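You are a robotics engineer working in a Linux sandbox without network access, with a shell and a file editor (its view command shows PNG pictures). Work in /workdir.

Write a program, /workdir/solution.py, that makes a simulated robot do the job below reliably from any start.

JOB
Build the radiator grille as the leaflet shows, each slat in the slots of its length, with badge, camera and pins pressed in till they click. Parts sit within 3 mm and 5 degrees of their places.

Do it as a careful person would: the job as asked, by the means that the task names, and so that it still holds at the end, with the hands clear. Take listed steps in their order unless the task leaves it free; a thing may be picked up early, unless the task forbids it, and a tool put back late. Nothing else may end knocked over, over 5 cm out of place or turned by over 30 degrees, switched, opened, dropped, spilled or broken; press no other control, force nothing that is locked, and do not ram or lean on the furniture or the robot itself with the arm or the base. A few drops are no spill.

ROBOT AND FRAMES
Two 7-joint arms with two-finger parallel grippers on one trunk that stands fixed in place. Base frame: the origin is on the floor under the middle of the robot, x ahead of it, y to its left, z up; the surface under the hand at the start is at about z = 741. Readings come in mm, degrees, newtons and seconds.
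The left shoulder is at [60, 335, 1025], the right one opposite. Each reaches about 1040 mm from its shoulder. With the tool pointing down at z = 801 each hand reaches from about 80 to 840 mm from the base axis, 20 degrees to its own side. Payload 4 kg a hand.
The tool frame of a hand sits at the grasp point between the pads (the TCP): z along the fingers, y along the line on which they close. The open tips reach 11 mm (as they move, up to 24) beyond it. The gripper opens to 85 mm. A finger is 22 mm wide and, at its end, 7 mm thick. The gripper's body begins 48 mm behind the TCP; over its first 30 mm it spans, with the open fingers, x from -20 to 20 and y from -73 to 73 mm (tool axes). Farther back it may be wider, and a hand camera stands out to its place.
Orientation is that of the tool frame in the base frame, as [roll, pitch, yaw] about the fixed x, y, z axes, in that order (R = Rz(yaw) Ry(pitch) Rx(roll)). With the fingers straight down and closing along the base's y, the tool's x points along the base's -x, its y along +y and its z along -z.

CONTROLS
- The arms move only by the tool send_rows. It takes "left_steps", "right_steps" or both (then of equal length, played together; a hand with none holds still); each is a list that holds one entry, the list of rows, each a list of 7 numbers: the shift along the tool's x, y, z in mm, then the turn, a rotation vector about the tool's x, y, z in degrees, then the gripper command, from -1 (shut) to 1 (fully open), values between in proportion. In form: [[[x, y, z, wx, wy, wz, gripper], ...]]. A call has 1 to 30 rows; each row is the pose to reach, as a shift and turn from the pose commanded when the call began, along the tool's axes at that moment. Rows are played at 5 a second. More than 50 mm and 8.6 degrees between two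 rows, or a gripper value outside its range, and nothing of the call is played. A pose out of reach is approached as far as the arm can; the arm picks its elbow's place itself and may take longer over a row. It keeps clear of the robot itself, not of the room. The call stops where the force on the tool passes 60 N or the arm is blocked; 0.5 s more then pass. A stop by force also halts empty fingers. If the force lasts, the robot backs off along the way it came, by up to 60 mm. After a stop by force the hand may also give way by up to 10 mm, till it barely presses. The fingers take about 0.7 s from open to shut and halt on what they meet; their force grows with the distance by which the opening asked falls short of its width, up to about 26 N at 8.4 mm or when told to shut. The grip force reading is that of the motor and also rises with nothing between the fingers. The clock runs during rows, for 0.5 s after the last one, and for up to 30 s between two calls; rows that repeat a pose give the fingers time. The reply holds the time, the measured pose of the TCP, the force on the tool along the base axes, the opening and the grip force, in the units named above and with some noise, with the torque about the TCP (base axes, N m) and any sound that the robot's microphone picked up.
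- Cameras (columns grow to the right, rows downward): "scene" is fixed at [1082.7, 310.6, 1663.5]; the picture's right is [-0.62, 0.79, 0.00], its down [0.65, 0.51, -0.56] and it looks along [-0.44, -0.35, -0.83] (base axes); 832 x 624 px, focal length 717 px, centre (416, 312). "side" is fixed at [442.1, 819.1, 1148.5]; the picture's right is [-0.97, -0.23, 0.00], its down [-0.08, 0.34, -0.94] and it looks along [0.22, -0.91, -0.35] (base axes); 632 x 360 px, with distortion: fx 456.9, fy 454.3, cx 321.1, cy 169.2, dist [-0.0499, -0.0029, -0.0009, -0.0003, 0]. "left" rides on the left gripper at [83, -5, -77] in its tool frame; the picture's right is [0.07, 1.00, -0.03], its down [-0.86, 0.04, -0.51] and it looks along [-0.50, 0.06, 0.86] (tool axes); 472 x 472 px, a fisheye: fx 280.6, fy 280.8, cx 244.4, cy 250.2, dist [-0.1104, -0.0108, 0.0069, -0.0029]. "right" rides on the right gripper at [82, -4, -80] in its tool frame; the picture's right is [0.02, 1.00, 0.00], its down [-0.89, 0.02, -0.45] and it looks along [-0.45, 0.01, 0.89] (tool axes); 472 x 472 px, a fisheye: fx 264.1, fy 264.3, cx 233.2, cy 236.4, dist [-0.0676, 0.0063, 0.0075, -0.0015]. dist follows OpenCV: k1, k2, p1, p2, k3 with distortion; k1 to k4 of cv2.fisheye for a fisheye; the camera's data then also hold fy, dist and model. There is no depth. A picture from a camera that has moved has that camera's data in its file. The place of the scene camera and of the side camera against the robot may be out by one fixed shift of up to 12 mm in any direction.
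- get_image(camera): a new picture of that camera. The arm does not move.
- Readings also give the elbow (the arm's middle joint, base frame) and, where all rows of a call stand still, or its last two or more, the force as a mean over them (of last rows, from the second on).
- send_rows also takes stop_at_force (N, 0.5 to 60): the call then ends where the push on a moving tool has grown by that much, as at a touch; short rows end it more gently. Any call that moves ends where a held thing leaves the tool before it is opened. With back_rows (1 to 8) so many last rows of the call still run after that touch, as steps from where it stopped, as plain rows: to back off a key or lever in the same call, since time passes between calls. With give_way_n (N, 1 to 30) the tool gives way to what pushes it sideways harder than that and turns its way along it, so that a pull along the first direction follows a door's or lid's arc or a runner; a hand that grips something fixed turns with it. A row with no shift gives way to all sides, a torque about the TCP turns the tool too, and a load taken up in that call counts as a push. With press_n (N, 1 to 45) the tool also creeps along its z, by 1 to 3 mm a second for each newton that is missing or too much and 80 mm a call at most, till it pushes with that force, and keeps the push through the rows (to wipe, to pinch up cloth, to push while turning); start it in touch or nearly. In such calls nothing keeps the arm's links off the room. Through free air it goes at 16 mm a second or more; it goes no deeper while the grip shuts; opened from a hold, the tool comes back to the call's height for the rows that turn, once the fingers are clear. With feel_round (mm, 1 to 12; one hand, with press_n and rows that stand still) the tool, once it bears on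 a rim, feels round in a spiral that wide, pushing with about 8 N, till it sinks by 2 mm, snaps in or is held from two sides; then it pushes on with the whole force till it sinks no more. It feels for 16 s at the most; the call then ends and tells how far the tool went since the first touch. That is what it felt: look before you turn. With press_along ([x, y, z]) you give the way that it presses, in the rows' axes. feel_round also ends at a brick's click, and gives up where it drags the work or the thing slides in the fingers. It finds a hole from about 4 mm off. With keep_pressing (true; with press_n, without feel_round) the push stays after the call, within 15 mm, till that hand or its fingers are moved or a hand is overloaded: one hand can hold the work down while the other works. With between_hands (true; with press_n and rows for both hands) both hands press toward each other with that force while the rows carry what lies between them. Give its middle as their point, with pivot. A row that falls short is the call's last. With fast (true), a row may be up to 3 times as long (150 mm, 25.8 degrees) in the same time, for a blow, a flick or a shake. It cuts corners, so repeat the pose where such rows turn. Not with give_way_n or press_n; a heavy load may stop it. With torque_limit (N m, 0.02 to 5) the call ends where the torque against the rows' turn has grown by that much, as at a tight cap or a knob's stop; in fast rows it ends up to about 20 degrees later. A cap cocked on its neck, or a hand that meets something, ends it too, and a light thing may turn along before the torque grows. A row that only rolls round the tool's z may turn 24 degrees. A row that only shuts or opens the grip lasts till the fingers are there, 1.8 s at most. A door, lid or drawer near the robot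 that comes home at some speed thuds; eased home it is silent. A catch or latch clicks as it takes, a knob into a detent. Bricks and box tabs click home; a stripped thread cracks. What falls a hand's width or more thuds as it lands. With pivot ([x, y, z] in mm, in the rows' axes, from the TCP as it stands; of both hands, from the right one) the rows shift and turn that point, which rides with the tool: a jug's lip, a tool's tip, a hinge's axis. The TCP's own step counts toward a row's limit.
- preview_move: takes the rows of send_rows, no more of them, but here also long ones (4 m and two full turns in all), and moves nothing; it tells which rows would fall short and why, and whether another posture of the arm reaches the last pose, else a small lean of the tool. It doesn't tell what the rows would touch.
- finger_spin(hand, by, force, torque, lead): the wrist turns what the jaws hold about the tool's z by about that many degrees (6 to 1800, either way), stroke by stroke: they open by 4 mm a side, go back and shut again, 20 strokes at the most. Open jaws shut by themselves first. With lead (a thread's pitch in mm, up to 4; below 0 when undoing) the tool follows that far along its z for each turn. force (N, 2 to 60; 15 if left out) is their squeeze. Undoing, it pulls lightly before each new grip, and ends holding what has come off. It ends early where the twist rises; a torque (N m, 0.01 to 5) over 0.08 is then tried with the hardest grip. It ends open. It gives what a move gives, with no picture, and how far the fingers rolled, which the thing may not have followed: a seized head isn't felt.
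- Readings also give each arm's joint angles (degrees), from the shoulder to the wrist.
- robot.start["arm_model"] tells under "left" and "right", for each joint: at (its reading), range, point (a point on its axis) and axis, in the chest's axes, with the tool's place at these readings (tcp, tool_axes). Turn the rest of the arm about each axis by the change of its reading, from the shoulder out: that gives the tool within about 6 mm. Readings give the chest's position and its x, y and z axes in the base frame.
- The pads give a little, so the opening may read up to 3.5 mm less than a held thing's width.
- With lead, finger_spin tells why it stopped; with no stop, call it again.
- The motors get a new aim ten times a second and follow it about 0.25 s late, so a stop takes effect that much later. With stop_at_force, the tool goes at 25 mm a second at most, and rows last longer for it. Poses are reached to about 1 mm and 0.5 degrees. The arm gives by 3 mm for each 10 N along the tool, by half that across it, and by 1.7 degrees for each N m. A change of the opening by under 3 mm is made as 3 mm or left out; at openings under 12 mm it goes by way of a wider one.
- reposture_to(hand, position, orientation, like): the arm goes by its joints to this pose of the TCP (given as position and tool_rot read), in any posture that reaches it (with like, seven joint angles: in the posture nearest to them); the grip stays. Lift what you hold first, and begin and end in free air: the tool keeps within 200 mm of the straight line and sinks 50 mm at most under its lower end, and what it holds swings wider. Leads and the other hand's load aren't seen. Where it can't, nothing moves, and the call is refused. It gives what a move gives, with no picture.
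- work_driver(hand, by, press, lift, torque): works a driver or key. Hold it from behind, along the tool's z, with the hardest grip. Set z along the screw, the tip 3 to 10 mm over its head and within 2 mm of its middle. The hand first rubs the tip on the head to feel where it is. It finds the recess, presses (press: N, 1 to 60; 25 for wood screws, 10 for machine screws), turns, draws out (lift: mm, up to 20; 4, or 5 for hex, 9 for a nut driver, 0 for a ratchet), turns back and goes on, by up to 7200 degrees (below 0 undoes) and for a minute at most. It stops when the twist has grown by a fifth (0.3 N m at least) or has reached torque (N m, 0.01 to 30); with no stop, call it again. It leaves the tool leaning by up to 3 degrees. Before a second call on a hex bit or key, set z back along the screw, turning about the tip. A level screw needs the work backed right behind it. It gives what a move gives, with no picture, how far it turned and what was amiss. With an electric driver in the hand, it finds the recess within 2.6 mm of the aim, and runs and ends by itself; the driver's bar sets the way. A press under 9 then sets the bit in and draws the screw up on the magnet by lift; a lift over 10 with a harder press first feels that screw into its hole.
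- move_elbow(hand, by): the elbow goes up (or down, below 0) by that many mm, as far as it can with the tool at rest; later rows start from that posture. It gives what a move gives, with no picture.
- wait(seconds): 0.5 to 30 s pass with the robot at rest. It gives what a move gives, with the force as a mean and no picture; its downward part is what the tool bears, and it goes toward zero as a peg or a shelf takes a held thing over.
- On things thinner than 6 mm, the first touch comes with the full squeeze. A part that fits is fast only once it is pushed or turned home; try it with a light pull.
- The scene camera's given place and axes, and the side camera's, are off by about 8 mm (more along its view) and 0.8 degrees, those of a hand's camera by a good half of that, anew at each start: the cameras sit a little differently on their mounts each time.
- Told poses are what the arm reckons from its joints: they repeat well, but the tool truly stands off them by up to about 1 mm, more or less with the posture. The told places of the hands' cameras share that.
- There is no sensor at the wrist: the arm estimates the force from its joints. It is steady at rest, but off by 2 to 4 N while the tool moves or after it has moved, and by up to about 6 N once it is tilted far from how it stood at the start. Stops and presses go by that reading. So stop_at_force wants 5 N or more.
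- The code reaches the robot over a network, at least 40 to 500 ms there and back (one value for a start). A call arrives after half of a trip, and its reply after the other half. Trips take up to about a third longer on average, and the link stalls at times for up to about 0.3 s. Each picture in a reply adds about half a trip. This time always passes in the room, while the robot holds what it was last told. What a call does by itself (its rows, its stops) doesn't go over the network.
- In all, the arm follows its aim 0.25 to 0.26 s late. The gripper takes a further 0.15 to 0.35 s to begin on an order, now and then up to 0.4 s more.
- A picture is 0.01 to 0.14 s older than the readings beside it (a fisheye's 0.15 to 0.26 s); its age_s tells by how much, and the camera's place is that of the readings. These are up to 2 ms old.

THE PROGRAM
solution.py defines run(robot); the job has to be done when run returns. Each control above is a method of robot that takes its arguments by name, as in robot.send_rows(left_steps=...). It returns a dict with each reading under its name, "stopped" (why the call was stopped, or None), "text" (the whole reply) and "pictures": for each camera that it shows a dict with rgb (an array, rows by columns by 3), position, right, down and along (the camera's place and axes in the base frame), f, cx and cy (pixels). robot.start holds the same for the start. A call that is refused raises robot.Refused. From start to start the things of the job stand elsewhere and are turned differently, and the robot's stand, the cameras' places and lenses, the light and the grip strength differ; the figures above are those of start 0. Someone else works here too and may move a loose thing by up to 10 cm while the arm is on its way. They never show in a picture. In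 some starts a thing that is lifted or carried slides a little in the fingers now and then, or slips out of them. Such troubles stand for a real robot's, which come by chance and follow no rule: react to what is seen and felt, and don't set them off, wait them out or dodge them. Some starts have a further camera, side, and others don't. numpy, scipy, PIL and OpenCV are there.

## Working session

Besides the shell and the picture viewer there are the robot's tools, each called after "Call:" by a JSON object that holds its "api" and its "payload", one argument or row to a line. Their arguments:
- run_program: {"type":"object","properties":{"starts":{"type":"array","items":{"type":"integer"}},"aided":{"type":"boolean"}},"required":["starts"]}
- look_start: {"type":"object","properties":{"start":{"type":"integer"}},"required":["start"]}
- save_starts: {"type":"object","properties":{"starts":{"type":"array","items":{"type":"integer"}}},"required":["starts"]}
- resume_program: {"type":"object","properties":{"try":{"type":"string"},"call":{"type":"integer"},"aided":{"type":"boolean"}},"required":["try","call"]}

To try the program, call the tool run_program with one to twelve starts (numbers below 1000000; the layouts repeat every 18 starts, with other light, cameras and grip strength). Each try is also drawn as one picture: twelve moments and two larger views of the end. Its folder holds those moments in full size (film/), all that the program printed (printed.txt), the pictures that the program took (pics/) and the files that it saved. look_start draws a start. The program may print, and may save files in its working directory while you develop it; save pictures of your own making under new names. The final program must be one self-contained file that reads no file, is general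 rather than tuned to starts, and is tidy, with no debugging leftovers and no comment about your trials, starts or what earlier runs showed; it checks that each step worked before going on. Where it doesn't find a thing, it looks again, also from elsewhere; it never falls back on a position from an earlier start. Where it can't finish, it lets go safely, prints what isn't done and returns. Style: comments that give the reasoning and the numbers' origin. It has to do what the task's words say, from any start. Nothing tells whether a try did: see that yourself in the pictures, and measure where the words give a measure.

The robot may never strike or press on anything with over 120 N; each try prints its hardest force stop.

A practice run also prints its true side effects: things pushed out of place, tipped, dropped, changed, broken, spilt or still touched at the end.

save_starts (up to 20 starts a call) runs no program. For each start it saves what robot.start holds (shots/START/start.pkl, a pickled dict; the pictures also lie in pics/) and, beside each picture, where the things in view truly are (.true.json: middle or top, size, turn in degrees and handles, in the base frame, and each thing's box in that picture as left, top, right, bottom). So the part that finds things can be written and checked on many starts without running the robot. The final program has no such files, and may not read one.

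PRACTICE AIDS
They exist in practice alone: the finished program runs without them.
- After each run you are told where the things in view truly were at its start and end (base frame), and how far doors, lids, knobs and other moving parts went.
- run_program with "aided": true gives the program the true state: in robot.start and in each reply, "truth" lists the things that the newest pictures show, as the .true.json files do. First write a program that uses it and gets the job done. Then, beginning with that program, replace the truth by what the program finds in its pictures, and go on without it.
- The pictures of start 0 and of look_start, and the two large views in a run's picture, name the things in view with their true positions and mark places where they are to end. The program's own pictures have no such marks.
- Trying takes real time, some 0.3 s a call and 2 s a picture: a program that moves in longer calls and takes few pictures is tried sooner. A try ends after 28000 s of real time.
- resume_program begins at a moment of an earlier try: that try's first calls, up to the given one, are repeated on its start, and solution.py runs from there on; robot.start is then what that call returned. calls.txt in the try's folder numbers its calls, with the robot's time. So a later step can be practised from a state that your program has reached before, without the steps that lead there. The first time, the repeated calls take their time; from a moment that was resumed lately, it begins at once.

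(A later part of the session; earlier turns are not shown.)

```bash
cd /workdir && cat src/30_view.py src/40_shapes.py src/45_parts.py
```

```text
# ----------------------------------------------------------------------------------------------
# Pictures
# ----------------------------------------------------------------------------------------------

def sample(image, uv):
    """The image's values at these pixel places (any shape by 2)."""
    flat = np.asarray(uv, np.float32).reshape(-1, 2)
    count = len(flat)
    flat = np.pad(flat, ((0, 1024 - count % 1024), (0, 0))).reshape(-1, 1024, 2)
    values = cv2.remap(image, flat, None, cv2.INTER_LINEAR, borderMode=cv2.BORDER_REPLICATE)
    return values.reshape(-1)[:count].reshape(np.shape(uv)[:-1])


def blur(image, sigma):
    return cv2.GaussianBlur(image, (0, 0), sigma)


def disc(radius):
    return cv2.getStructuringElement(cv2.MORPH_ELLIPSE, (2 * int(radius) + 1,) * 2)


def level_grid(area, z, pitch):
    """Points on a level plane; area is (x from, x to, y from, y to), rows run along x."""
    x, y = np.meshgrid(np.arange(area[0], area[1], pitch), np.arange(area[2], area[3], pitch),
                       indexing="ij")
    return np.stack([x, y, np.full(x.shape, z)], -1).astype(float)


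class View:
    """A picture of a hand's fisheye camera, with where it was taken from."""

    RIM = math.radians(52)     # the picture turns black a little beyond this angle

    def __init__(self, picture, hand):
        axes = np.array([picture["right"], picture["down"], picture["along"]], float).T
        self.told = Frame(picture["position"], Rotation.from_matrix(axes).as_matrix())
        self.hand, self.tool, self.gap = hand, hand.pose, hand.gap
        self.focal = np.array([picture["f"], picture["fy"]])
        self.centre = np.array([picture["cx"], picture["cy"]]) - 0.5
        self.bend = np.poly1d([*picture["dist"][3::-1], 1.0])
        self.rgb = np.asarray(picture["rgb"])
        rgb = self.rgb.astype(np.float32)
        self.grey = rgb.mean(-1)
        # Wood has far more red than blue; the black and the chrome parts have about as much.
        self.warmth = (rgb[..., 0] - rgb[..., 2]) / (rgb[..., 0] + rgb[..., 2] + 20)
        self.toned = None

    @property
    def camera(self):
        return self.told * self.hand.correction

    def project(self, points):
        q = self.camera.local(points)
        angle = np.minimum(np.arctan2(norm(q[..., :2]), q[..., 2]), 1.3)
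        return unit(q[..., :2]) * (angle * self.bend(angle ** 2))[..., None] * self.focal + self.centre

    def rays(self, uv):
        """Unit sight lines in the base frame."""
        q = (np.asarray(uv, float) - self.centre) / self.focal
        angle = bent = norm(q)
        for _ in range(10):
            angle = np.minimum(bent / self.bend(angle ** 2), 1.3)
        ray = np.concatenate([unit(q) * np.sin(angle)[..., None], np.cos(angle)[..., None]], -1)
        return ray @ self.camera.R.T

    def sees(self, points):
        """Which points are inside the picture and not behind the hand's own fingers."""
        points = np.asarray(points, float)
        uv = self.project(points)
        seen = ((uv > 2) & (uv < np.array(self.grey.shape[::-1]) - 3)).all(-1)
        seen &= unit(self.camera.local(points))[..., 2] > math.cos(self.RIM)
        eye, local = self.tool.local(self.camera.p), self.tool.local(points[seen])
        half = self.gap / 2
        tip = tip_length(self.gap) + 2
        hidden = crosses_box(eye, local, [-21, -80, -200], [21, 80, tip - 36])
        for flip in ([1, 1, 1], [1, -1, 1]):
            hidden |= crosses_box(eye * flip, local * flip, [-PAD_HALF - 1, half - 1, -40],
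                                  [PAD_HALF + 1, half + FINGER + 2, tip])
        seen[seen] = ~hidden
        return seen

    def wood(self, table):
        """The bare table's grey value and warmth in this picture."""
        x, y = self.camera.p[:2]
        points = level_grid((max(x - 250, 420), x + 250, y - 250, y + 250), table, 6)
        uv = self.project(points[self.sees(points)])
        grey, warmth = sample(self.grey, uv), sample(self.warmth, uv)
        warm = warmth > 0.6 * np.percentile(warmth, 90)
        return np.median(grey[warm]), np.median(warmth[warm])

    def tones(self, table):
        """How much each pixel looks black, like chrome, like either, or blue (0 to 255)."""
        if self.toned is None:
            level, warm = self.wood(table)
            shade, warmth = blur(self.grey, 0.6) / level, blur(self.warmth, 0.7)
            plain = np.clip((0.72 - warmth / warm) / 0.3, 0, 1)
            # Shadows are dark too, but stay warm: only the fringe of what is plain counts as black.
            black = np.clip((1.2 - shade * (1 + warmth / warm)) / 0.4, 0, 1)
            black *= cv2.dilate(np.maximum(plain, shade < 0.25) * black, disc(2))
            chrome, blue = plain * np.clip((shade - 0.35) / 0.3, 0, 1), np.clip(-warmth / 0.08, 0, 1)
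            self.toned = np.uint8(255 * np.array([black, chrome, np.maximum(plain, black), blue]))
        return self.toned


# ----------------------------------------------------------------------------------------------
# Calibration: the wood's grain has to lie at the same place from wherever the hand looks at it
# ----------------------------------------------------------------------------------------------

def grain(view, points, pitch):
    """The table's fine pattern on a level grid, and a mask of where bare table is seen."""
    level, warm = view.wood(points[0, 0, 2])
    uv = view.project(points)
    grey = sample(blur(view.grey, 0.45 * pitch), uv)
    bare = view.sees(points) & (unit(view.camera.p - points)[..., 2] > 0.6)
    bare &= (sample(blur(view.warmth, 1), uv) > 0.55 * warm) & (grey > 0.45 * level)
    bare = cv2.erode(bare.astype(np.float32), disc(4 / pitch))
    fine, coarse = (blur(np.log(grey + 4) * bare, s) / (blur(bare, s) + 1e-4) for s in (1.1, 4))
    return np.clip(fine - coarse, -0.04, 0.04) * bare, bare


def match_patch(window, patch):
    """A patch's shift from the window's middle and a matrix that weighs it, or None."""
    score = cv2.matchTemplate(window, patch, cv2.TM_CCOEFF_NORMED).astype(float)
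    u, v = np.unravel_index(score.argmax(), score.shape)
    if score[u, v] < 0.55 or not (0 < u < len(score) - 1 and 0 < v < len(score) - 1):
        return None
    s = score[u - 1:u + 2, v - 1:v + 2]
    slope = np.array([s[2, 1] - s[0, 1], s[1, 2] - s[1, 0]]) / 2
    cross = (s[0, 2] + s[2, 0] - s[0, 0] - s[2, 2]) / 4
    sharp = np.array([[2 * s[1, 1] - s[0, 1] - s[2, 1], cross],
                      [cross, 2 * s[1, 1] - s[1, 0] - s[1, 2]]])
    if np.linalg.eigvalsh(sharp)[0] < 0.004:       # plain stripes don't fix a place
        return None
    shift = np.array([u, v]) - len(score) // 2 + np.clip(np.linalg.solve(sharp, slope), -1, 1)
    return shift, np.linalg.cholesky(sharp / (1.05 - s[1, 1])).T


def match_grain(views, points, pitch, half, search):
    """Pairs of sight lines (camera axes) that meet the same spot of the table."""
    grains, cameras = [grain(v, points, pitch) for v in views], [v.camera for v in views]
    pairs, wide = [], half + search
    for r in range(wide, points.shape[0] - wide, 3 * half // 2):
        for c in range(wide, points.shape[1] - wide, 3 * half // 2):
            patch = np.s_[r - half:r + half + 1, c - half:c + half + 1]
            window = np.s_[r - wide:r + wide + 1, c - wide:c + wide + 1]
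            seeing = [i for i, (_, bare) in enumerate(grains) if bare[patch].mean() > 0.8]
            for i, j in itertools.combinations(seeing, 2):
                found = match_patch(grains[j][0][window], grains[i][0][patch])
                if found:
                    there = points[r, c] + [*found[0] * pitch, 0]
                    pairs.append((i, j, cameras[i].local(points[r, c]), cameras[j].local(there),
                                  found[1]))
    if len(pairs) < 60:
        raise Failed("too little of the table's grain is seen to calibrate a camera")
    return [np.array(column) for column in zip(*pairs)]


def calibrate(hand, views, table):
    """Sets the hand's camera correction and returns the table's height."""
    told_p, told_R = np.array([v.told.p for v in views]), np.array([v.told.R for v in views])
    middle = told_p[:, 1].mean()
    x = np.array([0, 0, 0, 0, 0, 0, table], float)
    # Coarse to fine: grid pitch in mm, half a patch and the search in cells, outlier scale.
    for pitch, half, search, scale in ((2, 14, 12, 1.5), (1.2, 16, 5, 0.4), (0.9, 20, 3, 0.25)):
        points = level_grid((380, 900, middle - 330, middle + 330), x[6], pitch)
        first, second, ray_a, ray_b, weight = match_grain(views, points, pitch, half, search)

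        def mismatch(x):
            axes, eyes = told_R @ Rotation.from_rotvec(x[3:6] / 100).as_matrix(), told_p + told_R @ x[:3]
            spots = []
            for index, ray in ((first, ray_a), (second, ray_b)):
                ray = np.einsum("nij,nj->ni", axes[index], ray)
                spots.append(eyes[index, :2] + ray[:, :2] * ((x[6] - eyes[index, 2]) / ray[:, 2])[:, None])
            return np.einsum("nij,nj->ni", weight, spots[0] - spots[1]).ravel()

        for loss in ("soft_l1", "cauchy"):
            x = least_squares(mismatch, x, loss=loss, f_scale=scale).x
        hand.correction = Frame(x[:3], Rotation.from_rotvec(x[3:6] / 100).as_matrix())
    return x[6]


# ----------------------------------------------------------------------------------------------
# Shapes, and fitting their edges to pictures
# ----------------------------------------------------------------------------------------------

# How an edge shows: as a dark body's outline, as a top face over a darker wall, as the border of
# a chrome face, or round a dark spot in a light face.
OUTLINE, CREASE, SHINE, SPOT = range(4)
# How a body looks from above, in the order of View.tones.
BLACK, CHROME, GREY, BLUE = range(4)


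def mirrored(half):
    """A closed anticlockwise outline from its left half, given from far to near."""
    return np.array([*half, *[(x, -y) for x, y in half[::-1] if y]], float)


def box(near, far, half_width):
    return mirrored([(far, half_width), (near, half_width)])


def circle(radius, x=0.0, y=0.0, step=15):
    angles = np.radians(np.arange(0, 360, step))
    return radius * np.stack([np.cos(angles), np.sin(angles)], -1) + [x, y]


def lifted(outline, z):
    return np.column_stack([outline, np.full(len(outline), z)]).astype(float)


def rim(outline, z, face=UP, spacing=2.0):
    """Samples of a level edge: place, direction, the level face's normal, the wall's normal."""
    samples, corners = [], lifted(outline, z)
    for a, b in zip(corners, np.roll(corners, -1, 0)):
        count, along = max(1, round(norm(b - a) / spacing)), unit(b - a)
        samples += [(a + (b - a) * (k + 1) / (count + 1), along, face, np.cross(along, UP))
                    for k in range(count)]
    return np.array(samples)


class Prism:
    """A convex outline drawn up between two heights."""

    def __init__(self, outline, low, high, tone=BLACK):
        self.outline, self.low, self.high, self.tone = outline, low, high, tone
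        self.corners = np.vstack([lifted(outline, low), lifted(outline, high)])
        corners = lifted(outline, 0)
        self.walls = np.cross(unit(np.roll(corners, -1, 0) - corners), UP)
        self.normals = np.vstack([self.walls, UP, -UP])
        self.offsets = np.array([*(self.walls * corners).sum(1), high, -low])

    def edges(self):
        upright = [((*corner, z), UP, self.walls[i - 1], self.walls[i])
                   for i, corner in enumerate(self.outline)
                   for z in np.arange(self.low + 1, self.high - 0.5, 1.5)]
        return np.vstack([rim(self.outline, self.high), rim(self.outline, self.low, -UP), upright])

    def entry(self, eye, points):
        """Where the sight lines enter it, as a share of the way to the points; inf if they miss."""
        slope = (points - eye) @ self.normals.T
        share = (self.offsets - self.normals @ eye) / np.where(np.abs(slope) < 1e-9, 1e-9, slope)
        enter = np.where(slope < 0, share, 0).max(-1)
        return np.where(enter < np.where(slope < 0, np.inf, share).min(-1), enter, np.inf)


class Shape:
    """A part at scale 1: its bodies, and the edges that show in pictures."""

    def __init__(self, *bodies, outline=(), crease=(), shine=(), spot=()):
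        self.bodies = bodies
        outline = [*outline, *(body.edges() for body in bodies if body.tone in (BLACK, GREY))]
        groups = [(kind, edges) for kind, group in enumerate((outline, crease, shine, spot))
                  for edges in group]
        self.edges = np.vstack([edges for _, edges in groups])
        self.kinds = np.concatenate([np.full(len(edges), kind) for kind, edges in groups])

    def on_black(self):
        """The same without its outline, which doesn't show against the base."""
        return Shape(shine=[self.edges[self.kinds == SHINE]], spot=[self.edges[self.kinds == SPOT]])

    def entry(self, eye, points, tones=(BLACK, CHROME, GREY, BLUE)):
        entries = [body.entry(eye, points) for body in self.bodies if body.tone in tones]
        return np.min([np.full(len(points), np.inf), *entries], 0)

    def showing(self, eye):
        """The edges seen from this eye: place, direction, the way across from light to dark, kind."""
        place, along, first, second = self.edges.transpose(1, 0, 2)
        sight = unit(eye - place)
        a, b = (first * sight).sum(1), (second * sight).sum(1)
        across = unit(np.cross(along, sight))
        outward = np.where((self.kinds == OUTLINE)[:, None], first + second, second)
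        across *= np.sign((across * outward).sum(1))[:, None]
        shown = np.choose(self.kinds, [a * b < 0, (a > 0.3) & (b > 0.08), a > 0.3, a > 0.3])
        free = shown & (self.kinds == OUTLINE)
        inside = place[free] - across[free]
        shown[free] = np.isinf(self.entry(eye, place[free] + across[free])) & (
            self.entry(eye, inside, (BLACK, GREY)) <= self.entry(eye, inside, (CHROME,)))
        across[self.kinds == OUTLINE] *= -1
        return place[shown], along[shown], across[shown], self.kinds[shown]


def find_edges(view, shape, pose, scale, reach, hiders):
    """Looks up to reach mm across each edge for its step in brightness."""
    eye = view.camera.p
    local, along, across, kinds = shape.showing(pose.local(eye) / scale)
    place, along, across = pose(local * scale), along @ pose.R.T, across @ pose.R.T
    seen = view.sees(place)
    for other, frame in hiders:
        for aside in (-1.5, 1.5):
            points = frame.local(place[seen] + aside * across[seen]) / scale
            seen[seen] = other.entry(frame.local(eye) / scale, points) > 1
    local, place, along, across, kinds = (a[seen] for a in (local, place, along, across, kinds))
    if not len(place):
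        return np.zeros((0, 11))
    pixel = norm(place - eye) / view.focal[0]
    count = math.ceil(2 * reach / np.median(pixel)) + 1
    steps = np.arange(-count - 3, count + 4) / 2
    uv = view.project(place)
    du, dv = (view.project(place + way * pixel[:, None]) - uv for way in (across, along))
    uv = uv[:, None, None] + du[:, None, None] * steps[:, None, None] + dv[:, None, None] * [[-1], [0], [1]]
    grey, red, blue = (sample(np.float32(image), uv).mean(-1)
                       for image in (view.grey, view.rgb[..., 0], view.rgb[..., 2]))
    ruddy = 2 * red - blue         # higher for wood than for grey or black
    sheen = blue - 0.45 * red      # about zero for both wood and black
    profile = np.choose(kinds[:, None], [ruddy, grey, sheen, grey])
    fall = cv2.filter2D(profile, -1, np.array([[1, 2, 2, 0, -2, -2, -1]]) / 4)[:, 3:-3]
    rows = np.arange(len(fall))
    best = (fall * (1 - 0.5 * np.linspace(-1, 1, fall.shape[1]) ** 2))[:, 1:-1].argmax(1) + 1
    for _ in range(2):
        best = np.clip(best + np.argmax([fall[rows, best + k] for k in (-1, 0, 1)], 0) - 1, 1, 2 * count - 1)
    before, peak, after = (fall[rows, best + k] for k in (-1, 0, 1))
    offset = (best - count + np.clip((after - before) / (2 * (2 * peak - before - after) + 1e-6), -1, 1)) / 2
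    # A step counts fully once the dark side is a quarter darker and the step stands out of the grain.
    clear = np.clip(peak / (0.25 * np.abs(profile[rows, best]) + 3), 0, 1) ** 2 * (peak >= np.maximum(before, after))
    return np.column_stack([local, place + across * (offset * pixel)[:, None], across, pixel, clear])


class Fit:
    """A shape's pose (and scale) that lays its edges on those in the pictures.

    doubt tells how far the guess may be off: x, y, z in mm and turns about them in degrees, in
    the guess's own axes, then the scale in percent. hiders are (shape, pose) pairs in the way.
    resting is the shape's pose within the fitted frame, for a part that has fallen over.
    """

    def __init__(self, views, shape, guess, scale, doubt, reaches=(4, 2, 1), hiders=(),
                 resting=Frame([0, 0, 0])):
        doubt = np.maximum(np.pad(np.array(doubt, float), (0, 7 - len(doubt))), 1e-3)
        doubt[3:] *= [*[math.radians(1)] * 3, 0.01]
        self.pose, self.scale, x = guess, scale, np.zeros(7)
        for reach in reaches:
            pose = self.pose * Frame(resting.p * self.scale, resting.R)
            found = np.vstack([find_edges(v, shape, pose, self.scale, reach, hiders) for v in views])
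            local, seen = resting(found[:, :3]), guess.local(found[:, 3:6])
            across = found[:, 6:9] @ guess.R
            pixel, clear = found[:, 9], found[:, 10]
            for tolerance in np.geomspace(reach, reach / 4, 8):
                arm = Rotation.from_rotvec(x[3:6]).apply(local * scale * (1 + x[6]))
                miss = ((arm + x[:3] - seen) * across).sum(1)
                slopes = np.column_stack([across, np.cross(arm, across), (arm * across).sum(1)])
                weight = clear / pixel ** 2 / (1 + (miss / np.maximum(tolerance, pixel / 2)) ** 2) / 2
                matrix = slopes.T @ (slopes * weight[:, None]) + np.diag(doubt ** -2)
                x -= np.linalg.solve(matrix, slopes.T @ (weight * miss) + x / doubt ** 2)
            self.pose = guess * Frame(x[:3], Rotation.from_rotvec(x[3:6]).as_matrix())
            self.scale = scale * (1 + x[6])
        agrees = clear * (np.abs(miss) < np.maximum(0.7, 1.2 * pixel))
        self.score = agrees.sum() / (len(found) + 2)


def best_fit(fits):
    return max(fits, key=lambda fit: fit.score, default=None)


# ----------------------------------------------------------------------------------------------
# The grille, in mm at scale 1, as measured in close pictures. All parts share one scale.
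# ----------------------------------------------------------------------------------------------

# Base coordinates: x away from the robot, origin on the base's top, midway along the line on
# which the far slots end.
BASE_TOP = 23.0
SLAT_LENGTHS = {"longest slat": 94.2, "long slat": 87.9, "medium slat": 80.0, "short slat": 70.2,
                "shortest slat": 59.1}
SLOTS = [(40.2 + 25 * i, length + 1.8) for i, length in enumerate(SLAT_LENGTHS.values())]
SLOT_FLOOR = -8.0                                # where the foot of a seated slat or bar is
PIN_HOLES = [(5.2, 0.0), (-90.6, 80.8), (-90.6, -80.8), (5.2, 127.7), (5.2, -127.7)]
BASE_OUTLINE = mirrored([(16, 165.2), (-2.9, 184.2), (-43.1, 184.2), (-63.4, 173.9), (-87.4, 123.4),
                         (-102.2, 82.3), (-114.1, 38.5), (-119.3, 0)])
LUGS = [box(-118, 36, 13) + [0, y] for y in (-119, 119)]     # by which it is screwed to the table
BAR_X, BAR_TOP = -51.5, 18.5
BAR_BODY = mirrored([(38.8, 15.4), (37.3, 18.8), (33.8, 20.2), (-33.8, 20.2), (-37.3, 18.8), (-38.8, 15.4)])
BAR_HOLES = {"badge": (15.2, 4.7), "camera": (-24.0, 5.5)}   # x on the bar, radius
SURROUND_X, SURROUND_FOOT, SURROUND_TOP = -52.3, 1.2, 11.0
SURROUND_OUTER = mirrored([(63.6, 162.3), (47.3, 178.5), (9.8, 178.5), (-6.6, 170.3), (-30, 121),
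                           (-46.5, 77.6), (-56.2, 37.9), (-62, 0)])
SURROUND_INNER = mirrored([(47.3, 155), (41.5, 161), (13.6, 161), (4.5, 156), (-13.5, 119),
                           (-28.8, 79.4), (-39.7, 38.8), (-46, 0)])
# The two wooden racks: their outline, and the parts along their y.
RACKS = [(box(-16.5, 16.5, 84), [("pin", 31.8 * k) for k in range(-2, 3)]),
         (box(-23, 23, 57) + [0, 3], [("camera", -27.8), ("badge", 27.8)])]
RACK_FLOOR = 5.0


def hole(x, y, radius, z):
    return rim(circle(radius, x, y)[::-1], z)


def base_shape():
    far, near = [(0, 9.4), (-6.5, 9.4)], [(-96.5, 5.6), (2 * BAR_X, 5.6)]
    for y, length in SLOTS:
        far += [(-6.5, y - 3.8), (0, y - 3.8), (0, y + 3.8), (-6.5, y + 3.8)]
        notch = mirrored([(6.5 - length, 7), (6.5 - length, 3.8), (-length, 3.8)])
        near = [*notch + [0, y], *near]
    opening = mirrored(far + [(-6.5, 159.2), (-44, 159.2)] + near)
    return Shape(outline=[rim(BASE_OUTLINE, 2.5, spacing=5)],
                 crease=[rim(opening[::-1], 0), *(hole(x, y, 3.2, 0)[::2] for x, y in PIN_HOLES)])


def slat_shape(length):
    """A black strip whose ends are the tabs, a black foot, and the chrome with its bright ridge."""
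    end = length / 2
    return Shape(Prism(box(-end, end, 2.7), 2, 9), Prism(box(12 - end, end - 12, 4.5), 0, 11),
                 Prism(box(12 - end, end - 12, 4.5), 11, 21, CHROME),
                 shine=[rim(box(13.7 - end, end - 13.7, 3.5), 21.5, spacing=3)])


BASE = base_shape()
SURROUND = Shape(shine=[rim(SURROUND_OUTER, SURROUND_TOP, spacing=4),
                        rim(SURROUND_INNER[::-1], SURROUND_TOP, spacing=4)],
                 spot=[hole(x - SURROUND_X, y, 3.5, SURROUND_TOP) for x, y in PIN_HOLES])
# A loose part's origin is under its middle, at its lowest point.
SHAPES = {name: slat_shape(length) for name, length in SLAT_LENGTHS.items()} | {
    "centre bar": Shape(Prism(BAR_BODY, 0, BAR_TOP, GREY), Prism(box(0, 50.5, 8.2), 2, 9),
                        Prism(box(-50.5, 0, 4.5), 2, 9),
                        spot=[hole(x, 0, radius, BAR_TOP) for x, radius in BAR_HOLES.values()]),
    "pin": Shape(Prism(circle(6), 18, 28), Prism(circle(2.5, step=30), 0, 18)),
    "camera": Shape(Prism(circle(8), 10, 22, GREY), Prism(circle(3, step=30), 0, 10, GREY),
                    spot=[hole(0, 0, 5.1, 22)]),
    "badge": Shape(Prism(circle(18), 10, 17, CHROME), Prism(circle(15), 17, 18, BLUE),
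                   Prism(circle(3, step=30), 0, 10, CHROME),
                   shine=[rim(circle(17.7), 11, -UP)], spot=[hole(0, 0, 15.6, 17.5)]),
}
CRESTS = {name: 23.0 for name in SLAT_LENGTHS} | {"centre bar": BAR_TOP}     # heights by touch
ROUND = ("pin", "camera", "badge")               # a head on a stem, pressed in till it clicks
# The ways in which a part can come to rest on the table, as lean and roll.
UPRIGHT, ON_HEAD = (0, 0), (0, 180)
RESTS = {name: [UPRIGHT, (0, 90)] for name in SLAT_LENGTHS} | {
    "centre bar": [UPRIGHT, (0, 90), (0, -90)], "pin": [UPRIGHT, (-90, 0), ON_HEAD],
    "camera": [UPRIGHT, (-70, 0), (-90, 0), ON_HEAD],
    "badge": [UPRIGHT, (-34, 0), (-90, 0), ON_HEAD]}
# How each is held: its width, the height of the fingers' lowest corner, and how far ahead of the
# part's middle the fingertips' middle is.
GRIPS = {name: (10.3, 6, 0) for name in SLAT_LENGTHS} | {
    "centre bar": (40.5, 5, 0), "surround": (18.6, 2.5, 26),
    "pin": (11.8, 18, 4), "camera": (16, 11, 3), "badge": (36.2, 11, 6)}


class Seat:
    """A place in the grille, in base coordinates, and the kind of part that belongs there.

    The part is brought in from the gate, beside the base, since what falls between the slats
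    can hardly be got out again.
    """

    def __init__(self, kind, *place):
        self.kind, self.place, self.filled = kind, np.array(place, float), False
        x, y, _ = place
        edge = np.interp(-abs(y), -BASE_OUTLINE[2:8, 1], BASE_OUTLINE[2:8, 0])
        reach = SHAPES[kind].edges[:, 0, 0].max() if kind in SHAPES else 0
        self.gate = np.array([edge - max(reach + 5, 40), y, 0])


def stem(kind):
    return SHAPES[kind].bodies[0].low


def tallness(kind):
    return max(body.high for body in SHAPES[kind].bodies)


def girth(kind):
    """The most that the fingers span when they hold a part across its length."""
    return 23.0 if kind in SLAT_LENGTHS else GRIPS[kind][0]


def leaflet_steps():
    """The leaflet's order: bar, slats from the middle outward, surround, pins, badge and camera."""
    return [Seat("centre bar", BAR_X, 0, SLOT_FLOOR),
            *(Seat(kind, -length / 2, side * y, SLOT_FLOOR)
              for kind, (y, length) in zip(SLAT_LENGTHS, SLOTS) for side in (1, -1)),
            Seat("surround", SURROUND_X, 0, SURROUND_FOOT),
            *(Seat("pin", x, y, SURROUND_FOOT + SURROUND_TOP - stem("pin")) for x, y in PIN_HOLES),
            *(Seat(kind, BAR_X + x, 0, SLOT_FLOOR + BAR_TOP - stem(kind))
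              for kind, (x, _) in BAR_HOLES.items())]
```

```bash
cd /workdir && cat src/50_chart.py
```

```text
# ----------------------------------------------------------------------------------------------
# The table from above
# ----------------------------------------------------------------------------------------------

class Blob:
    """A patch of a chart: its middle, the yaw of its long axis, and its sizes."""

    def __init__(self, points, pitch):
        self.points, self.pitch = points, pitch
        along = np.linalg.eigh(np.cov(points.T))[1][:, 1]
        self.yaw = wrap(math.degrees(math.atan2(along[1], along[0])), 180)
        axes = turn(self.yaw)[:2, :2]
        low, high = (points @ axes).min(0), (points @ axes).max(0)
        self.middle = axes @ (low + high) / 2
        self.length, self.width = high - low + pitch


def around(points, margin):
    low, high = np.min(points, 0) - margin, np.max(points, 0) + margin
    return low[0], high[0], low[1], high[1]


class Chart:
    """Pictures merged into maps from straight above; each spot comes from the steepest views.

    A hider (a prism) is looked past where any view allows it, and is itself drawn as bare table.
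    """

    def __init__(self, views, table, area, pitch, hider=None):
        self.views, self.table, self.pitch, self.hider = views, table, pitch, hider
        self.points, self.layers = level_grid(area, table, pitch), {}

    def layer(self, height):
        """The tones (0 to 1) at this height over the table; -1 where no picture shows the spot."""
        if height not in self.layers:
            points = self.points + height * UP
            total = np.zeros((5, *points.shape[:2]), np.float32)
            for view in self.views:
                eye = view.camera.p
                # Nothing is taken from farther than 47 degrees off the vertical.
                weight = np.clip(unit(eye - points)[..., 2] - 0.68, 0, 1) ** 4
                near = weight > 0
                near[near] = view.sees(points[near])
                total[4, near] += 1e-20
                if self.hider:
                    near[near] = np.isinf(self.hider.entry(eye, points[near]))
                if near.any():
                    uv = view.project(points[near])
                    tones = np.array([sample(tone, uv) for tone in view.tones(self.table)]) / 255
                    total[:4, near] += weight[near] * tones
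                    total[4, near] += weight[near]
            self.layers[height] = np.where(total[4] > 0, total[:4] / np.maximum(total[4], 1e-30), -1)
        return self.layers[height]

    def cells(self, points):
        cells = np.rint((points[..., :2] - self.points[0, 0, :2]) / self.pitch).astype(int)
        return tuple(np.clip(cells[..., i], 0, self.points.shape[i] - 1) for i in (0, 1))

    def mask(self, outline, margin=0.0):
        """The cells inside an outline that is widened (or narrowed) by the margin."""
        corners = np.int32(16 * (outline[:, 1::-1] - self.points[0, 0, 1::-1]) / self.pitch)
        mask = cv2.fillPoly(np.zeros(self.points.shape[:2], np.uint8), [corners], 1, shift=4)
        return (cv2.dilate if margin > 0 else cv2.erode)(mask, disc(abs(margin) / self.pitch)) > 0

    def broad(self, mask, width):
        """What is left of a mask without all that is narrower than the width."""
        mask = cv2.morphologyEx(mask.astype(np.uint8), cv2.MORPH_CLOSE, disc(3 / self.pitch))
        return cv2.morphologyEx(mask, cv2.MORPH_OPEN, disc(width / 2 / self.pitch)) > 0

    def blobs(self, mask, join=0.0):
        """Connected patches, with gaps of up to join mm bridged."""
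        count, labels = cv2.connectedComponents(cv2.dilate(mask.astype(np.uint8), disc(join / 2 / self.pitch)))
        points, labels = self.points[mask][:, :2], labels[mask]
        return [Blob(points[labels == i], self.pitch) for i in range(1, count)
                if np.sum(labels == i) * self.pitch ** 2 > 60]


class Thing:
    """A loose part as last seen: place is a level frame under its middle; kind None if unknown."""

    def __init__(self, kind, place, rest=UPRIGHT, likeness=1.0, sure=False):
        self.kind, self.place, self.rest, self.likeness = kind, place, rest, likeness
        self.sure = sure           # seen from close by, or in its rack
        self.awkward = not kind    # has to be moved to a free spot first
        self.points = stencil(kind, rest)[1] if kind else np.zeros((1, 3))    # its top, at scale 1

    @property
    def width(self):
        return np.ptp(self.points[:, 1]) + 1

    @property
    def on_stem(self):
        return self.kind in ROUND and self.rest == UPRIGHT and self.sure


@functools.cache
def stencil(kind, rest):
    """A resting part from above: its pose, its top's points, their tones, and a ring round it."""
    shape, axes = SHAPES[kind], turn(0, *rest)
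    corners = np.vstack([body.corners for body in shape.bodies]) @ axes.T
    low, high = corners.min(0), corners.max(0)
    pose = Frame([*-(low + high)[:2] / 2, -low[2]], axes)
    grid = level_grid((-60, 61, -30, 31), 0, 1.5)
    eye, points = pose.local(1e5 * UP), pose.local(grid.reshape(-1, 3))
    entries = np.array([body.entry(eye, points) for body in shape.bodies])
    inside = np.isfinite(entries.min(0))
    top = np.column_stack([grid.reshape(-1, 3)[inside, :2], 1e5 * (1 - entries.min(0)[inside])])
    tones = np.array([body.tone for body in shape.bodies])[entries.argmin(0)[inside]]
    distance = cv2.distanceTransform(np.uint8(~inside).reshape(grid.shape[:2]), cv2.DIST_L2, 3)
    return pose, top, tones, grid[(distance > 3.5) & (distance < 4.5)]


def match(chart, kind, rest, scale, spots, yaws, stride=1):
    """The part at that of the spots and yaws where its stencil is most like the chart."""
    _, top, tones, _ = stencil(kind, rest)
    top, tones = top[::stride] * scale, tones[::stride]
    heights, index = np.unique(np.rint(top[:, 2] / 4).astype(int) * 4, return_inverse=True)
    layers = np.maximum([chart.layer(height) for height in heights], 0)
    cells = (chart.cells(spots[:, None] + (top @ turn(yaw).T)[:, :2]) for yaw in yaws)
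    likeness = np.array([layers[index, tones, rows, columns].mean(1) for rows, columns in cells])
    i, j = np.unravel_index(likeness.argmax(), likeness.shape)
    return Thing(kind, Frame([*spots[j], chart.table], turn(yaws[i])), rest, likeness[i, j])


def identify(coarse, scale, blob, kinds):
    """The parts, and their ways of resting, that explain a patch of a chart."""
    table, found = coarse.table, []
    chart = Chart(coarse.views, table, around(blob.points, 40), 0.75, coarse.hider)
    spots = blob.points[::max(1, len(blob.points) // 300)]
    slender = blob.width < min(30, blob.length / 2.2)
    for kind, rest in ((kind, rest) for kind in kinds for rest in RESTS[kind]):
        top = stencil(kind, rest)[1]
        yaws = [blob.yaw + by for by in range(0, 360, 4) if abs(wrap(by, 180)) < 9 or not slender]
        rough = match(chart, kind, rest, scale, spots, yaws, 1 + len(top) // 150 * 2).place
        near = rough.p[:2] + level_grid((-3, 3.1, -3, 3.1), 0, 0.75).reshape(-1, 3)[:, :2]
        yaws = np.add.outer([rough.yaw, rough.yaw + 180], range(-3, 4)).ravel()
        found.append(match(chart, kind, rest, scale, near, yaws))
    # The best explains the most area. A standing slat is so narrow that blur spoils much of it,
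    # while its smear looks somewhat like a lying one: so less likeness is asked of it.
    best = max(found, key=lambda thing: len(thing.points) * (
        thing.likeness - (0.4 if thing.kind in SLAT_LENGTHS and thing.rest == UPRIGHT else 0.65)))
    alike = [thing for thing in found if (thing.rest, thing.width) == (best.rest, best.width)]
    thing = max(alike, key=lambda thing: len(thing.points) * (thing.likeness - 0.4))
    _, top, _, ring = stencil(thing.kind, thing.rest)
    crowded = np.abs(chart.layer(8)[GREY][chart.cells(thing.place(ring * scale))]).mean() > 0.4
    if thing.likeness < 0.6 or crowded:
        return [unknown(blob, table, scale)]
    # Seen aslant, a part smears by up to 12 mm. What lies farther out is a neighbour.
    local = thing.place.local(lifted(blob.points, table))
    rest = blob.points[(np.abs(local) > np.abs(top).max(0) * scale + 12).any(1)]
    if len(rest) * blob.pitch ** 2 < 250:
        return [thing]
    return [thing, *identify(coarse, scale, Blob(rest, blob.pitch), kinds)]


def unknown(blob, z, scale):
    thing = Thing(None, Frame([*blob.middle, z], turn(blob.yaw)), likeness=0)
    thing.points = thing.place.local(lifted(blob.points, z)) / scale
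    return thing


def find_blobs(chart, known):
    """What is on the table, leaving out the floor, the leaflet and the known mask."""
    low, high = chart.layer(8)[GREY], chart.layer(24)[GREY]
    not_table = np.maximum(np.abs(low), np.abs(high)) > 0.4
    # The bar can smear to over 60 mm, but nowhere to 90.
    _, labels = cv2.connectedComponents(np.uint8(chart.broad(not_table, 60)))
    broad = np.isin(labels, labels[chart.broad(not_table, 90)]) & (labels > 0)
    broad = cv2.dilate(np.uint8(broad), disc(4 / chart.pitch)) > 0
    blobs = chart.blobs(((low > 0.5) | (high > 0.5)) & ~known & ~broad, 3)
    # What runs out of the pictures is seen only in part, or is tall and no part of the grille.
    border = cv2.dilate(np.uint8(high < 0), disc(2), borderValue=1) > 0
    # Glare, knots and the fringes of known things are nowhere as plain as a part is.
    return [blob for blob in blobs if border[chart.cells(blob.points)].mean() < 0.05 and blob.length < 300
            and np.sum(low[chart.cells(blob.points)] > 0.85) * chart.pitch ** 2 > 40]


def find_changes(before, after, chart):
    """How much lighter and how much darker each cell has got, beyond what 2 mm of shift explain."""
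    seen = before.sees(chart.points) & after.sees(chart.points)
    old, new = (np.log(sample(blur(view.grey, 0.8), view.project(chart.points)) + 15)
                for view in (before, after))
    new -= np.median((new - old)[seen])
    return seen * (new - cv2.dilate(old, disc(2))), seen * (cv2.erode(old, disc(2)) - new)


def find_base(chart):
    """The base is the big dark patch on which its outline and slots fit best."""
    fits = []
    for blob in chart.blobs(chart.broad(chart.layer(24)[BLACK] > 0.2, 60)):
        scale = blob.length / np.ptp(BASE_OUTLINE[:, 1])
        if 0.8 < scale < 1.35:
            axes = turn(wrap(blob.yaw + 90, 180))
            middle = (BASE_OUTLINE[:, 0].min() + BASE_OUTLINE[:, 0].max()) / 2
            guess = Frame([*blob.middle, chart.table] + axes @ [-middle, 0, BASE_TOP] * scale, axes)
            fits.append(Fit(chart.views, BASE, guess, scale, (5, 5, 1, 0, 0, 3, 3), (8, 5, 3, 2, 1.5)))
    return best_fit(fits)


def find_pattern(chart, layer, edges, scale, yaws):
    """Slides and turns outlines over a layer, which is to be full inside them and empty outside."""
    half, peak = int((norm(edges[:, 0]).max() + 10) * scale / chart.pitch), (0, None)
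    for yaw in yaws:
        kernel = np.zeros((2 * half + 1,) * 2, np.float32)
        for aside, sign in ((-3.5, 1), (7, -1)):
            cells = (edges[:, 0] + aside * edges[:, 3]) @ turn(yaw).T * scale / chart.pitch
            np.add.at(kernel, tuple(np.rint(cells[:, :2].T).astype(int) + half), sign / len(edges))
        score = cv2.filter2D(np.maximum(layer, 0), -1, kernel, borderType=cv2.BORDER_CONSTANT)
        if score.max() > peak[0]:
            peak = score.max(), Frame(chart.points.reshape(-1, 3)[score.argmax()], turn(yaw))
    return peak[1] if peak[0] > 0.35 else None


def find_surround(chart, scale, fallen):
    """The surround's pose or None. Once it has fallen it may lie askew on the base."""
    edges = np.vstack([rim(SURROUND_OUTER, 0), rim(SURROUND_INNER[::-1], 0)])
    doubt, fits = (5, 5, 10, 3, 10, 3) if fallen else (5, 5, 0, 0, 0, 3), []
    for foot in (0, 20, 36) if fallen else (0,):
        pose = find_pattern(chart, chart.layer(foot + 12)[CHROME], edges, scale, range(-90, 90, 2))
        if pose:
            fits.append(Fit(chart.views, SURROUND, pose.moved(foot * UP), scale, doubt, (8, 6, 3, 2)))
    fit = best_fit(fits)
    note("surround", [round(fit.score, 2) for fit in fits], fit and fit.pose)
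    return fit.pose if fit and fit.score > 0.35 else None


def find_rack(chart, rack, scale, yaw):
    """A rack's pose by the parts in it, or None. It is screwed down in line with the base."""
    heads = [SHAPES[kind].bodies[0] for kind, _ in rack]
    edges = np.vstack([rim(head.outline + [0, y], 0, spacing=9)
                       for head, (_, y) in zip(heads, rack)])
    layer = chart.layer(round(heads[0].high * scale) + 4)
    return find_pattern(chart, np.maximum(layer[BLACK], layer[BLUE]), edges, scale, (yaw, yaw + 180))
```

```bash
cd /workdir && cat src/60_scene.py
```

```text
# ----------------------------------------------------------------------------------------------
# What is where
# ----------------------------------------------------------------------------------------------

TABLE = 741.0                            # its height by the task's words, good to about 1 cm
TABLE_AREA = (330, 1020, -780, 660)      # what the two hands can look at
FARTHEST = 890.0                         # no hand can take a part up beyond this x


class Scene:
    """What is known of the table, and the ways to find out more."""

    def __init__(self, hands, seats):
        self.hands, self.seats = hands, seats
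        self.things = []           # loose parts, except the surround
        self.racks = []            # their poses
        self.surround = None       # its pose while it is loose
        self.mishap = None         # where the part now wanted was lost
        self.scans = 0             # searches for the part now wanted
        self.shifts = itertools.cycle((0, 45, -45))      # each search looks from elsewhere
        self.table = self.base = self.scale = self.chart = None

    def sweep(self, hand, shift, turned=False):
        """Pictures of the hand's half of the table, and turned ones to calibrate its camera by."""
        middle, side = (250 if hand.side > 0 else -330) + shift, hand.side
        spots = [(x, middle + side * y, 1010, 0, 22 if x > 600 else 15) for x, y in
                 ((480, 215), (750, 215), (620, 110), (750, 0), (740, -215), (620, -110),
                  (480, -215), (480, 0))]
        spots += [(x, middle + side * 50 + y, *rest) for x, y, *rest in turned * (
            (580, 40, 950, 60, 0), (520, 20, 950, 120, 0), (640, 0, 930, 0, -10),
            (580, -40, 950, -60, 0), (520, -20, 950, -120, 0))]
        views = [hand.look_from(spot[:3], *spot[3:]) for spot in spots]
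        hand.park()
        return views

    def survey(self):
        """Calibrates the cameras, and finds the table, the base, the racks and the parts."""
        shift = next(self.shifts)
        views = {hand: self.sweep(hand, shift, turned=True) for hand in self.hands}
        self.table = np.mean([calibrate(hand, own, TABLE) for hand, own in views.items()])
        self.chart = Chart(sum(views.values(), []), self.table, TABLE_AREA, 2)
        rough = find_base(self.chart)
        if not rough or rough.score < 0.3:
            raise Failed("the grille's base isn't found")
        # The two arms reckon places up to 2 mm apart, so each measures the base for itself.
        scales = []
        for hand in self.hands:
            close = [hand.look_from(rough.pose([x, y * hand.side, 160]), rough.pose.yaw, lean)
                     for x, y, lean in ((-45, 130, 15), (10, 0, 15), (-90, 0, 20), (-45, -70, 25))]
            fit = Fit(close, BASE, rough.pose, rough.scale, (2, 2, 2, 0, 0, 1, 1), (3, 2, 1, 1))
            note("base", hand.name, fit.pose, fit.scale, fit.score)
            hand.base = fit.pose
            scales.append(fit.scale)
            hand.park()
        self.base, self.scale = rough.pose, np.mean(scales)
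        self.racks = [find_rack(self.chart, parts, self.scale, self.base.yaw) for _, parts in RACKS]
        if not all(self.racks):
            raise Failed("a rack isn't found")
        self.things = [Thing(kind, Frame(pose(np.multiply([0, y, RACK_FLOOR], self.scale)), self.base.R), sure=True)
                       for pose, (_, parts) in zip(self.racks, RACKS) for kind, y in parts]
        self.take_stock(self.chart.views)

    def scan(self):
        """Looks over the whole table again."""
        shift = next(self.shifts)
        self.scans += 1
        for hand in self.hands:
            hand.park()
        self.take_stock([view for hand in self.hands for view in self.sweep(hand, shift)])

    def wanted(self):
        """The kinds that may be lying about."""
        kinds = [seat.kind for seat in self.seats if not seat.filled]
        if kinds[0] in ROUND:
            return kinds[:1]
        return [kind for kind in SHAPES if kind in kinds and kind not in ROUND]

    def on_stems(self):
        return [thing for thing in self.things if thing.on_stem]

    def outline(self, pose, outline):
        return pose(lifted(outline, 0) * self.scale)

    def known(self, chart):
        """Masks the base's lugs, the leaflet behind it, the surround and the parts in the racks."""
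        known = np.any([chart.mask(self.outline(self.base, outline), 6)
                        for outline in (*LUGS, box(0, 300, 190))], 0)
        if not self.scans:         # the deep shadow under its edge is searched only for a lost part
            known |= chart.mask(self.outline(self.base, BASE_OUTLINE), 14)
        if self.surround:
            known |= (chart.mask(self.outline(self.surround, SURROUND_OUTER), 6)
                      & ~chart.mask(self.outline(self.surround, SURROUND_INNER), -6))
        for pose, (outline, _) in zip(self.racks, RACKS):        # their screws and end faces
            known |= (chart.mask(self.outline(pose, outline), 4)
                      & ~chart.mask(self.outline(pose, outline * [3, 1]), -12))
        for thing in self.on_stems():
            known |= chart.mask(self.outline(thing.place, SHAPES[thing.kind].bodies[0].outline), 10)
        return known

    def chart_of(self, views, area, pitch):
        """A chart without the base and its parts, whose smear would hide what lies beside it."""
        outline = self.outline(self.base, BASE_OUTLINE + 2 * unit(BASE_OUTLINE * [7, 1] - [7 * BAR_X, 0]))
        hider = Prism(outline[:, :2], self.table, self.table + 40 * self.scale)
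        return Chart(views, self.table, area, pitch, hider)

    def take_stock(self, views):
        waiting = [seat.kind for seat in self.seats if not seat.filled]
        if "surround" in waiting:
            fallen = waiting[0] == "surround" and self.mishap is not None
            self.surround = find_surround(Chart(views, self.table, TABLE_AREA, 2), self.scale, fallen)
        self.chart = self.chart_of(views, TABLE_AREA, 2)
        self.things = self.on_stems() + self.things_in(self.chart)
        note("stock", [(t.kind, t.rest[0] + t.rest[1], *t.place.p[:2].round().tolist(), round(float(t.likeness), 2)) for t in self.things if not t.on_stem])

    def things_in(self, chart, near=None):
        blobs = [blob for blob in find_blobs(chart, self.known(chart)) if blob.middle[0] < FARTHEST
                 and (near is None or norm(blob.points - near[:2]).min() < 50)]
        return [thing for blob in blobs if self.wanted()
                for thing in identify(chart, self.scale, blob, self.wanted())]

    def choose(self, seat):
        """The part for a seat; failing that, what may yet turn out to be it; or None."""
        goal = self.base(seat.gate * self.scale) if self.mishap is None else self.mishap

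        def doubt(thing):
            distance = norm((thing.place.p - goal)[:2])
            if thing.kind == seat.kind:
                return distance + 1000 * max(0, 0.75 - thing.likeness) + 100 * (thing.rest != UPRIGHT)
            near = self.mishap is not None and distance < 130
            standing = thing.kind and thing.rest == UPRIGHT
            if (near or self.scans > 1) and not (standing and thing.sure):
                return distance + (3000 if standing else 2000)
            return math.inf

        return min((thing for thing in self.things if doubt(thing) < math.inf), key=doubt, default=None)

    def forget(self, thing):
        self.things = [other for other in self.things if norm(other.place.p - thing.place.p) > 8]

    def inspect(self, hand, thing, yaw=0.0, lean=15.0):
        """Replaces what is known of a thing by what a close picture shows at its place."""
        self.forget(thing)
        spot = thing.place.p
        view = hand.look_at(spot, yaw, lean)
        if thing.on_stem:
            fit = best_fit(Fit([view], SHAPES[thing.kind], thing.place.moved([x, y, 0]), self.scale,
                           (3, 3), (2.5, 1.5, 1)) for x in (-3, 0, 3) for y in (-3, 0, 3))
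            seen = Thing(thing.kind, fit.pose, likeness=fit.score) if fit.score > 0.4 else None
        else:
            found = self.things_in(self.chart_of([view], around([spot], 130), 1), spot)
            seen = min(found, key=lambda other: norm(other.place.p - spot), default=None)
            if seen and self.wanted()[0] in ROUND:
                seen = self.trace_round(view, seen)
            elif seen and seen.kind and seen.rest == UPRIGHT:
                seen = self.trace_strip(view, seen)
        if not seen or not (seen.kind or seen.width > 8):      # no part is as thin as that
            raise Failed("it isn't where it was")
        seen.sure = True
        self.forget(seen)
        self.things.append(seen)
        note("INSPECT", thing.kind, "->", seen.kind, seen.rest, seen.place, seen.likeness, tr(seen.place.p))
        return seen

    def trace_strip(self, view, thing):
        """A standing slat or bar by its edges. The bar's tabs differ, so both ways round count."""
        fits = [Fit([view], SHAPES[thing.kind], thing.place * Frame([0, 0, 0], turn(half)),
                    self.scale, (3, 3, 0, 0, 0, 3)) for half in (0, 180)]
        fit = max(fits, key=lambda fit: fit.score if thing.kind == "centre bar" else fit.pose.R[0, 0])
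        thing.place, thing.awkward = fit.pose, fit.score < 0.55
        note("fit", fit.score)
        return thing

    def trace_round(self, view, thing):
        """A round part out of its rack. It takes a slanting view to tell which end is up."""
        hand, kind, spot = view.hand, self.wanted()[0], thing.place.p
        views = [view, hand.look_from(spot + [-20, 110 * hand.side, 180], 0, 20)]
        fits = [(Fit(views, SHAPES[kind], Frame(spot, turn(self.base.yaw + by)), self.scale,
                     (4, 4, 4, 0, 0, 15 if rest[0] else 0), (5, 3, 2, 1),
                     resting=stencil(kind, rest)[0]), rest)
                for rest in RESTS[kind] for by in range(0, 360, 30 if rest[0] else 360)]
        # A head looks alike from both sides, so the way that ends on the table is preferred.
        fit, rest = max(fits, key=lambda entry: entry[0].score - abs(entry[0].pose.p[2] - self.table) / 50)
        note("round", [(r, round(max(f.score for f, q in fits if q == r), 2)) for r in RESTS[kind]])
        thing.awkward = True
        return Thing(kind, fit.pose, rest, fit.score) if fit.score > 0.45 else thing

    def pose_of(self, hand, seat):
        return hand.base * Frame(seat.place * self.scale)

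    def sight(self, hand, seat, yaw, lean):
        """A picture of an empty seat, and the seat's pose by the nearest part that bears it."""
        pose = self.pose_of(hand, seat)
        view = hand.look_at(pose.p + 5 * UP, yaw, lean)
        shape, guess = BASE, hand.base
        if seat.kind in ROUND:
            bearer = "surround" if seat.kind == "pin" else "centre bar"
            shape = SURROUND if seat.kind == "pin" else SHAPES[bearer].on_black()
            guess = next(self.pose_of(hand, other) for other in self.seats if other.kind == bearer)
        hiders = [(SHAPES[other.kind], self.pose_of(hand, other))
                  for other in self.seats if other.filled and other.kind in SHAPES
                  and (other.kind in ROUND) == (seat.kind in ROUND)]
        fit = Fit([view], shape, guess, self.scale, (1, 1, 0, 0, 0, 0.4), (2, 1, 1), hiders)
        note("SIGHT", seat.kind, hand.name, lean, pose.inverse() * fit.pose * guess.inverse() * pose, fit.score)
        return view, fit.pose * guess.inverse() * pose if fit.score > 0.25 else pose

    def shows_seated(self, views, seat):
        """Whether the part's bright edges lie where they belong."""
        pose = self.pose_of(views[0].hand, seat)
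        shape = SHAPES.get(seat.kind, SURROUND).on_black()
        fit = Fit(views, shape, pose, self.scale, (2, 2, 0, 0, 0, 2), (3, 2, 1.5))
        off = pose.inverse() * fit.pose
        note("SEATED?", seat.kind, off, fit.score, tr(pose.p + 10 * UP))
        return fit.score > 0.5 and norm(off.p) < 2 and abs(off.yaw) < 3

    def stray(self, before, after, kind):
        """What has come to lie on the base between two pictures, or None."""
        chart = Chart([], self.base.p[2] + 10, around([after.camera.p], 170), 1)
        lighter, darker = find_changes(before, after, chart)
        if kind in SLAT_LENGTHS:   # its chrome is plain to see on the base, and no shadow is like it
            blobs = chart.blobs(lighter > 0.5, 4)
        else:
            blobs = chart.blobs(np.maximum(lighter, darker) > 0.22, 8 if kind in ROUND else 18)
        base = chart.mask(self.outline(self.base, BASE_OUTLINE), -3)
        blobs = [blob for blob in blobs if base[chart.cells(blob.points)].mean() > 0.4]
        note("changes", [(len(b.points), b.middle.round().tolist(), round(b.length), round(b.width), round(b.yaw)) for b in blobs])
        blob = max(blobs, key=lambda blob: len(blob.points), default=None)
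        return blob and unknown(blob, self.base.p[2], self.scale)

    def way_round(self, start, end):
        """The corners to go by so as to pass the base on the robot's side."""
        first, last = self.base.local([start, end]) / self.scale
        road = [(x, y * side, 0) for x, y in ((-70, 215), (-136, 105), (-159, 20)) for side in (1, -1)]
        road = sorted((spot for spot in road if (spot[1] - first[1]) * (spot[1] - last[1]) <= 0),
                      key=lambda spot: abs(spot[1] - first[1]))
        way = []
        for spot in road:
            if first[0] + (last[0] - first[0]) * (spot[1] - first[1]) / (last[1] - first[1]) > spot[0]:
                way.append(self.base(np.multiply(spot, self.scale)))
                first = spot
        return way

    def has_room(self, pose):
        """Whether the hand and its camera stay clear of the leaflet, which leans back 30 degrees."""
        corners = [(x, y, z) for x, half, z in ((12, 30, 24), (25, 75, -48), (-25, 75, -48), (108, 25, -60))
                   for y in (-half, half)]
        x, y, z = self.base.at_height(self.table).local(pose(corners)).T
        return bool(np.all((x < 16 * self.scale + 5 + z / 2) | (np.abs(y) > 230)))

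    def fixtures(self, chart):
        """Masks what stands fixed on the table: the base and the racks."""
        return np.any([chart.mask(self.outline(pose, outline), 1) for pose, outline in
                       zip([self.base] * 3 + self.racks,
                           [BASE_OUTLINE, *LUGS, *(outline for outline, _ in RACKS)])], 0)

    def handle(self, thing):
        """Where to take a thing so that both fingers pass the fixtures: a frame, and its width there."""
        chart = Chart([], self.table, around([thing.place.p], 120), 1)
        fixtures, points = self.fixtures(chart), thing.place(thing.points * self.scale)
        finger = level_grid((-PAD_HALF, PAD_HALF + 1, 2, 15), 0, 2).reshape(-1, 3)
        ways = sorted(itertools.product(range(-90, 90, 10), range(-44, 45, 2)), key=norm)
        for by, ahead in ways:
            frame = thing.place * Frame(turn(by) @ [ahead, 0, 0], turn(by))
            x, y, _ = frame.local(points).T
            if np.mean(np.abs(x) < PAD_HALF) < 9 / (np.ptp(x) + 1):    # the pads need 9 mm of it
                continue
            y = y[np.abs(x) < PAD_HALF + 2]
            spots = frame(np.vstack([finger + [0, y.max(), 0], [0, y.min(), 0] - finger]))
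            if np.ptp(y) < 70 and not fixtures[chart.cells(spots)].any():
                return frame * Frame([0, (y.min() + y.max()) / 2, 0]), np.ptp(y) + 1
        return thing.place, min(thing.width * self.scale, 50)

    def elbow_room(self, hand, but=None):
        """A map of how well each spot suits the hand to work on: bare all round, and in easy reach."""
        chart = self.chart
        off_table = chart.broad(np.abs(chart.layer(8)[GREY]) > 0.4, 60)
        taken = cv2.dilate(np.uint8(off_table), disc(25 / chart.pitch)) > 0
        taken |= self.known(chart) | self.fixtures(chart)
        if self.surround:
            taken |= chart.mask(self.outline(self.surround, SURROUND_OUTER))
        for thing in set(self.things) - {but}:
            half = 25 if thing.kind in ROUND else 50
            taken |= chart.mask(self.outline(thing.place, box(-half, half, thing.width / 2 + 12)))
        room = cv2.distanceTransform(np.uint8(~taken), cv2.DIST_L2, 5) * chart.pitch
        stretch = norm(chart.points[..., :2] - [500, 280 * hand.side])
        return np.where(stretch < 260, np.minimum(room, 90) - stretch / 10, -np.inf)

    def lies_free(self, hand, thing):
        """Whether no other spot would be much better."""
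        merit = self.elbow_room(hand, thing)
        return merit[self.chart.cells(thing.place.p)] > merit.max() - 25

    def free_spot(self, hand):
        return self.chart.points.reshape(-1, 3)[self.elbow_room(hand).argmax()]
```

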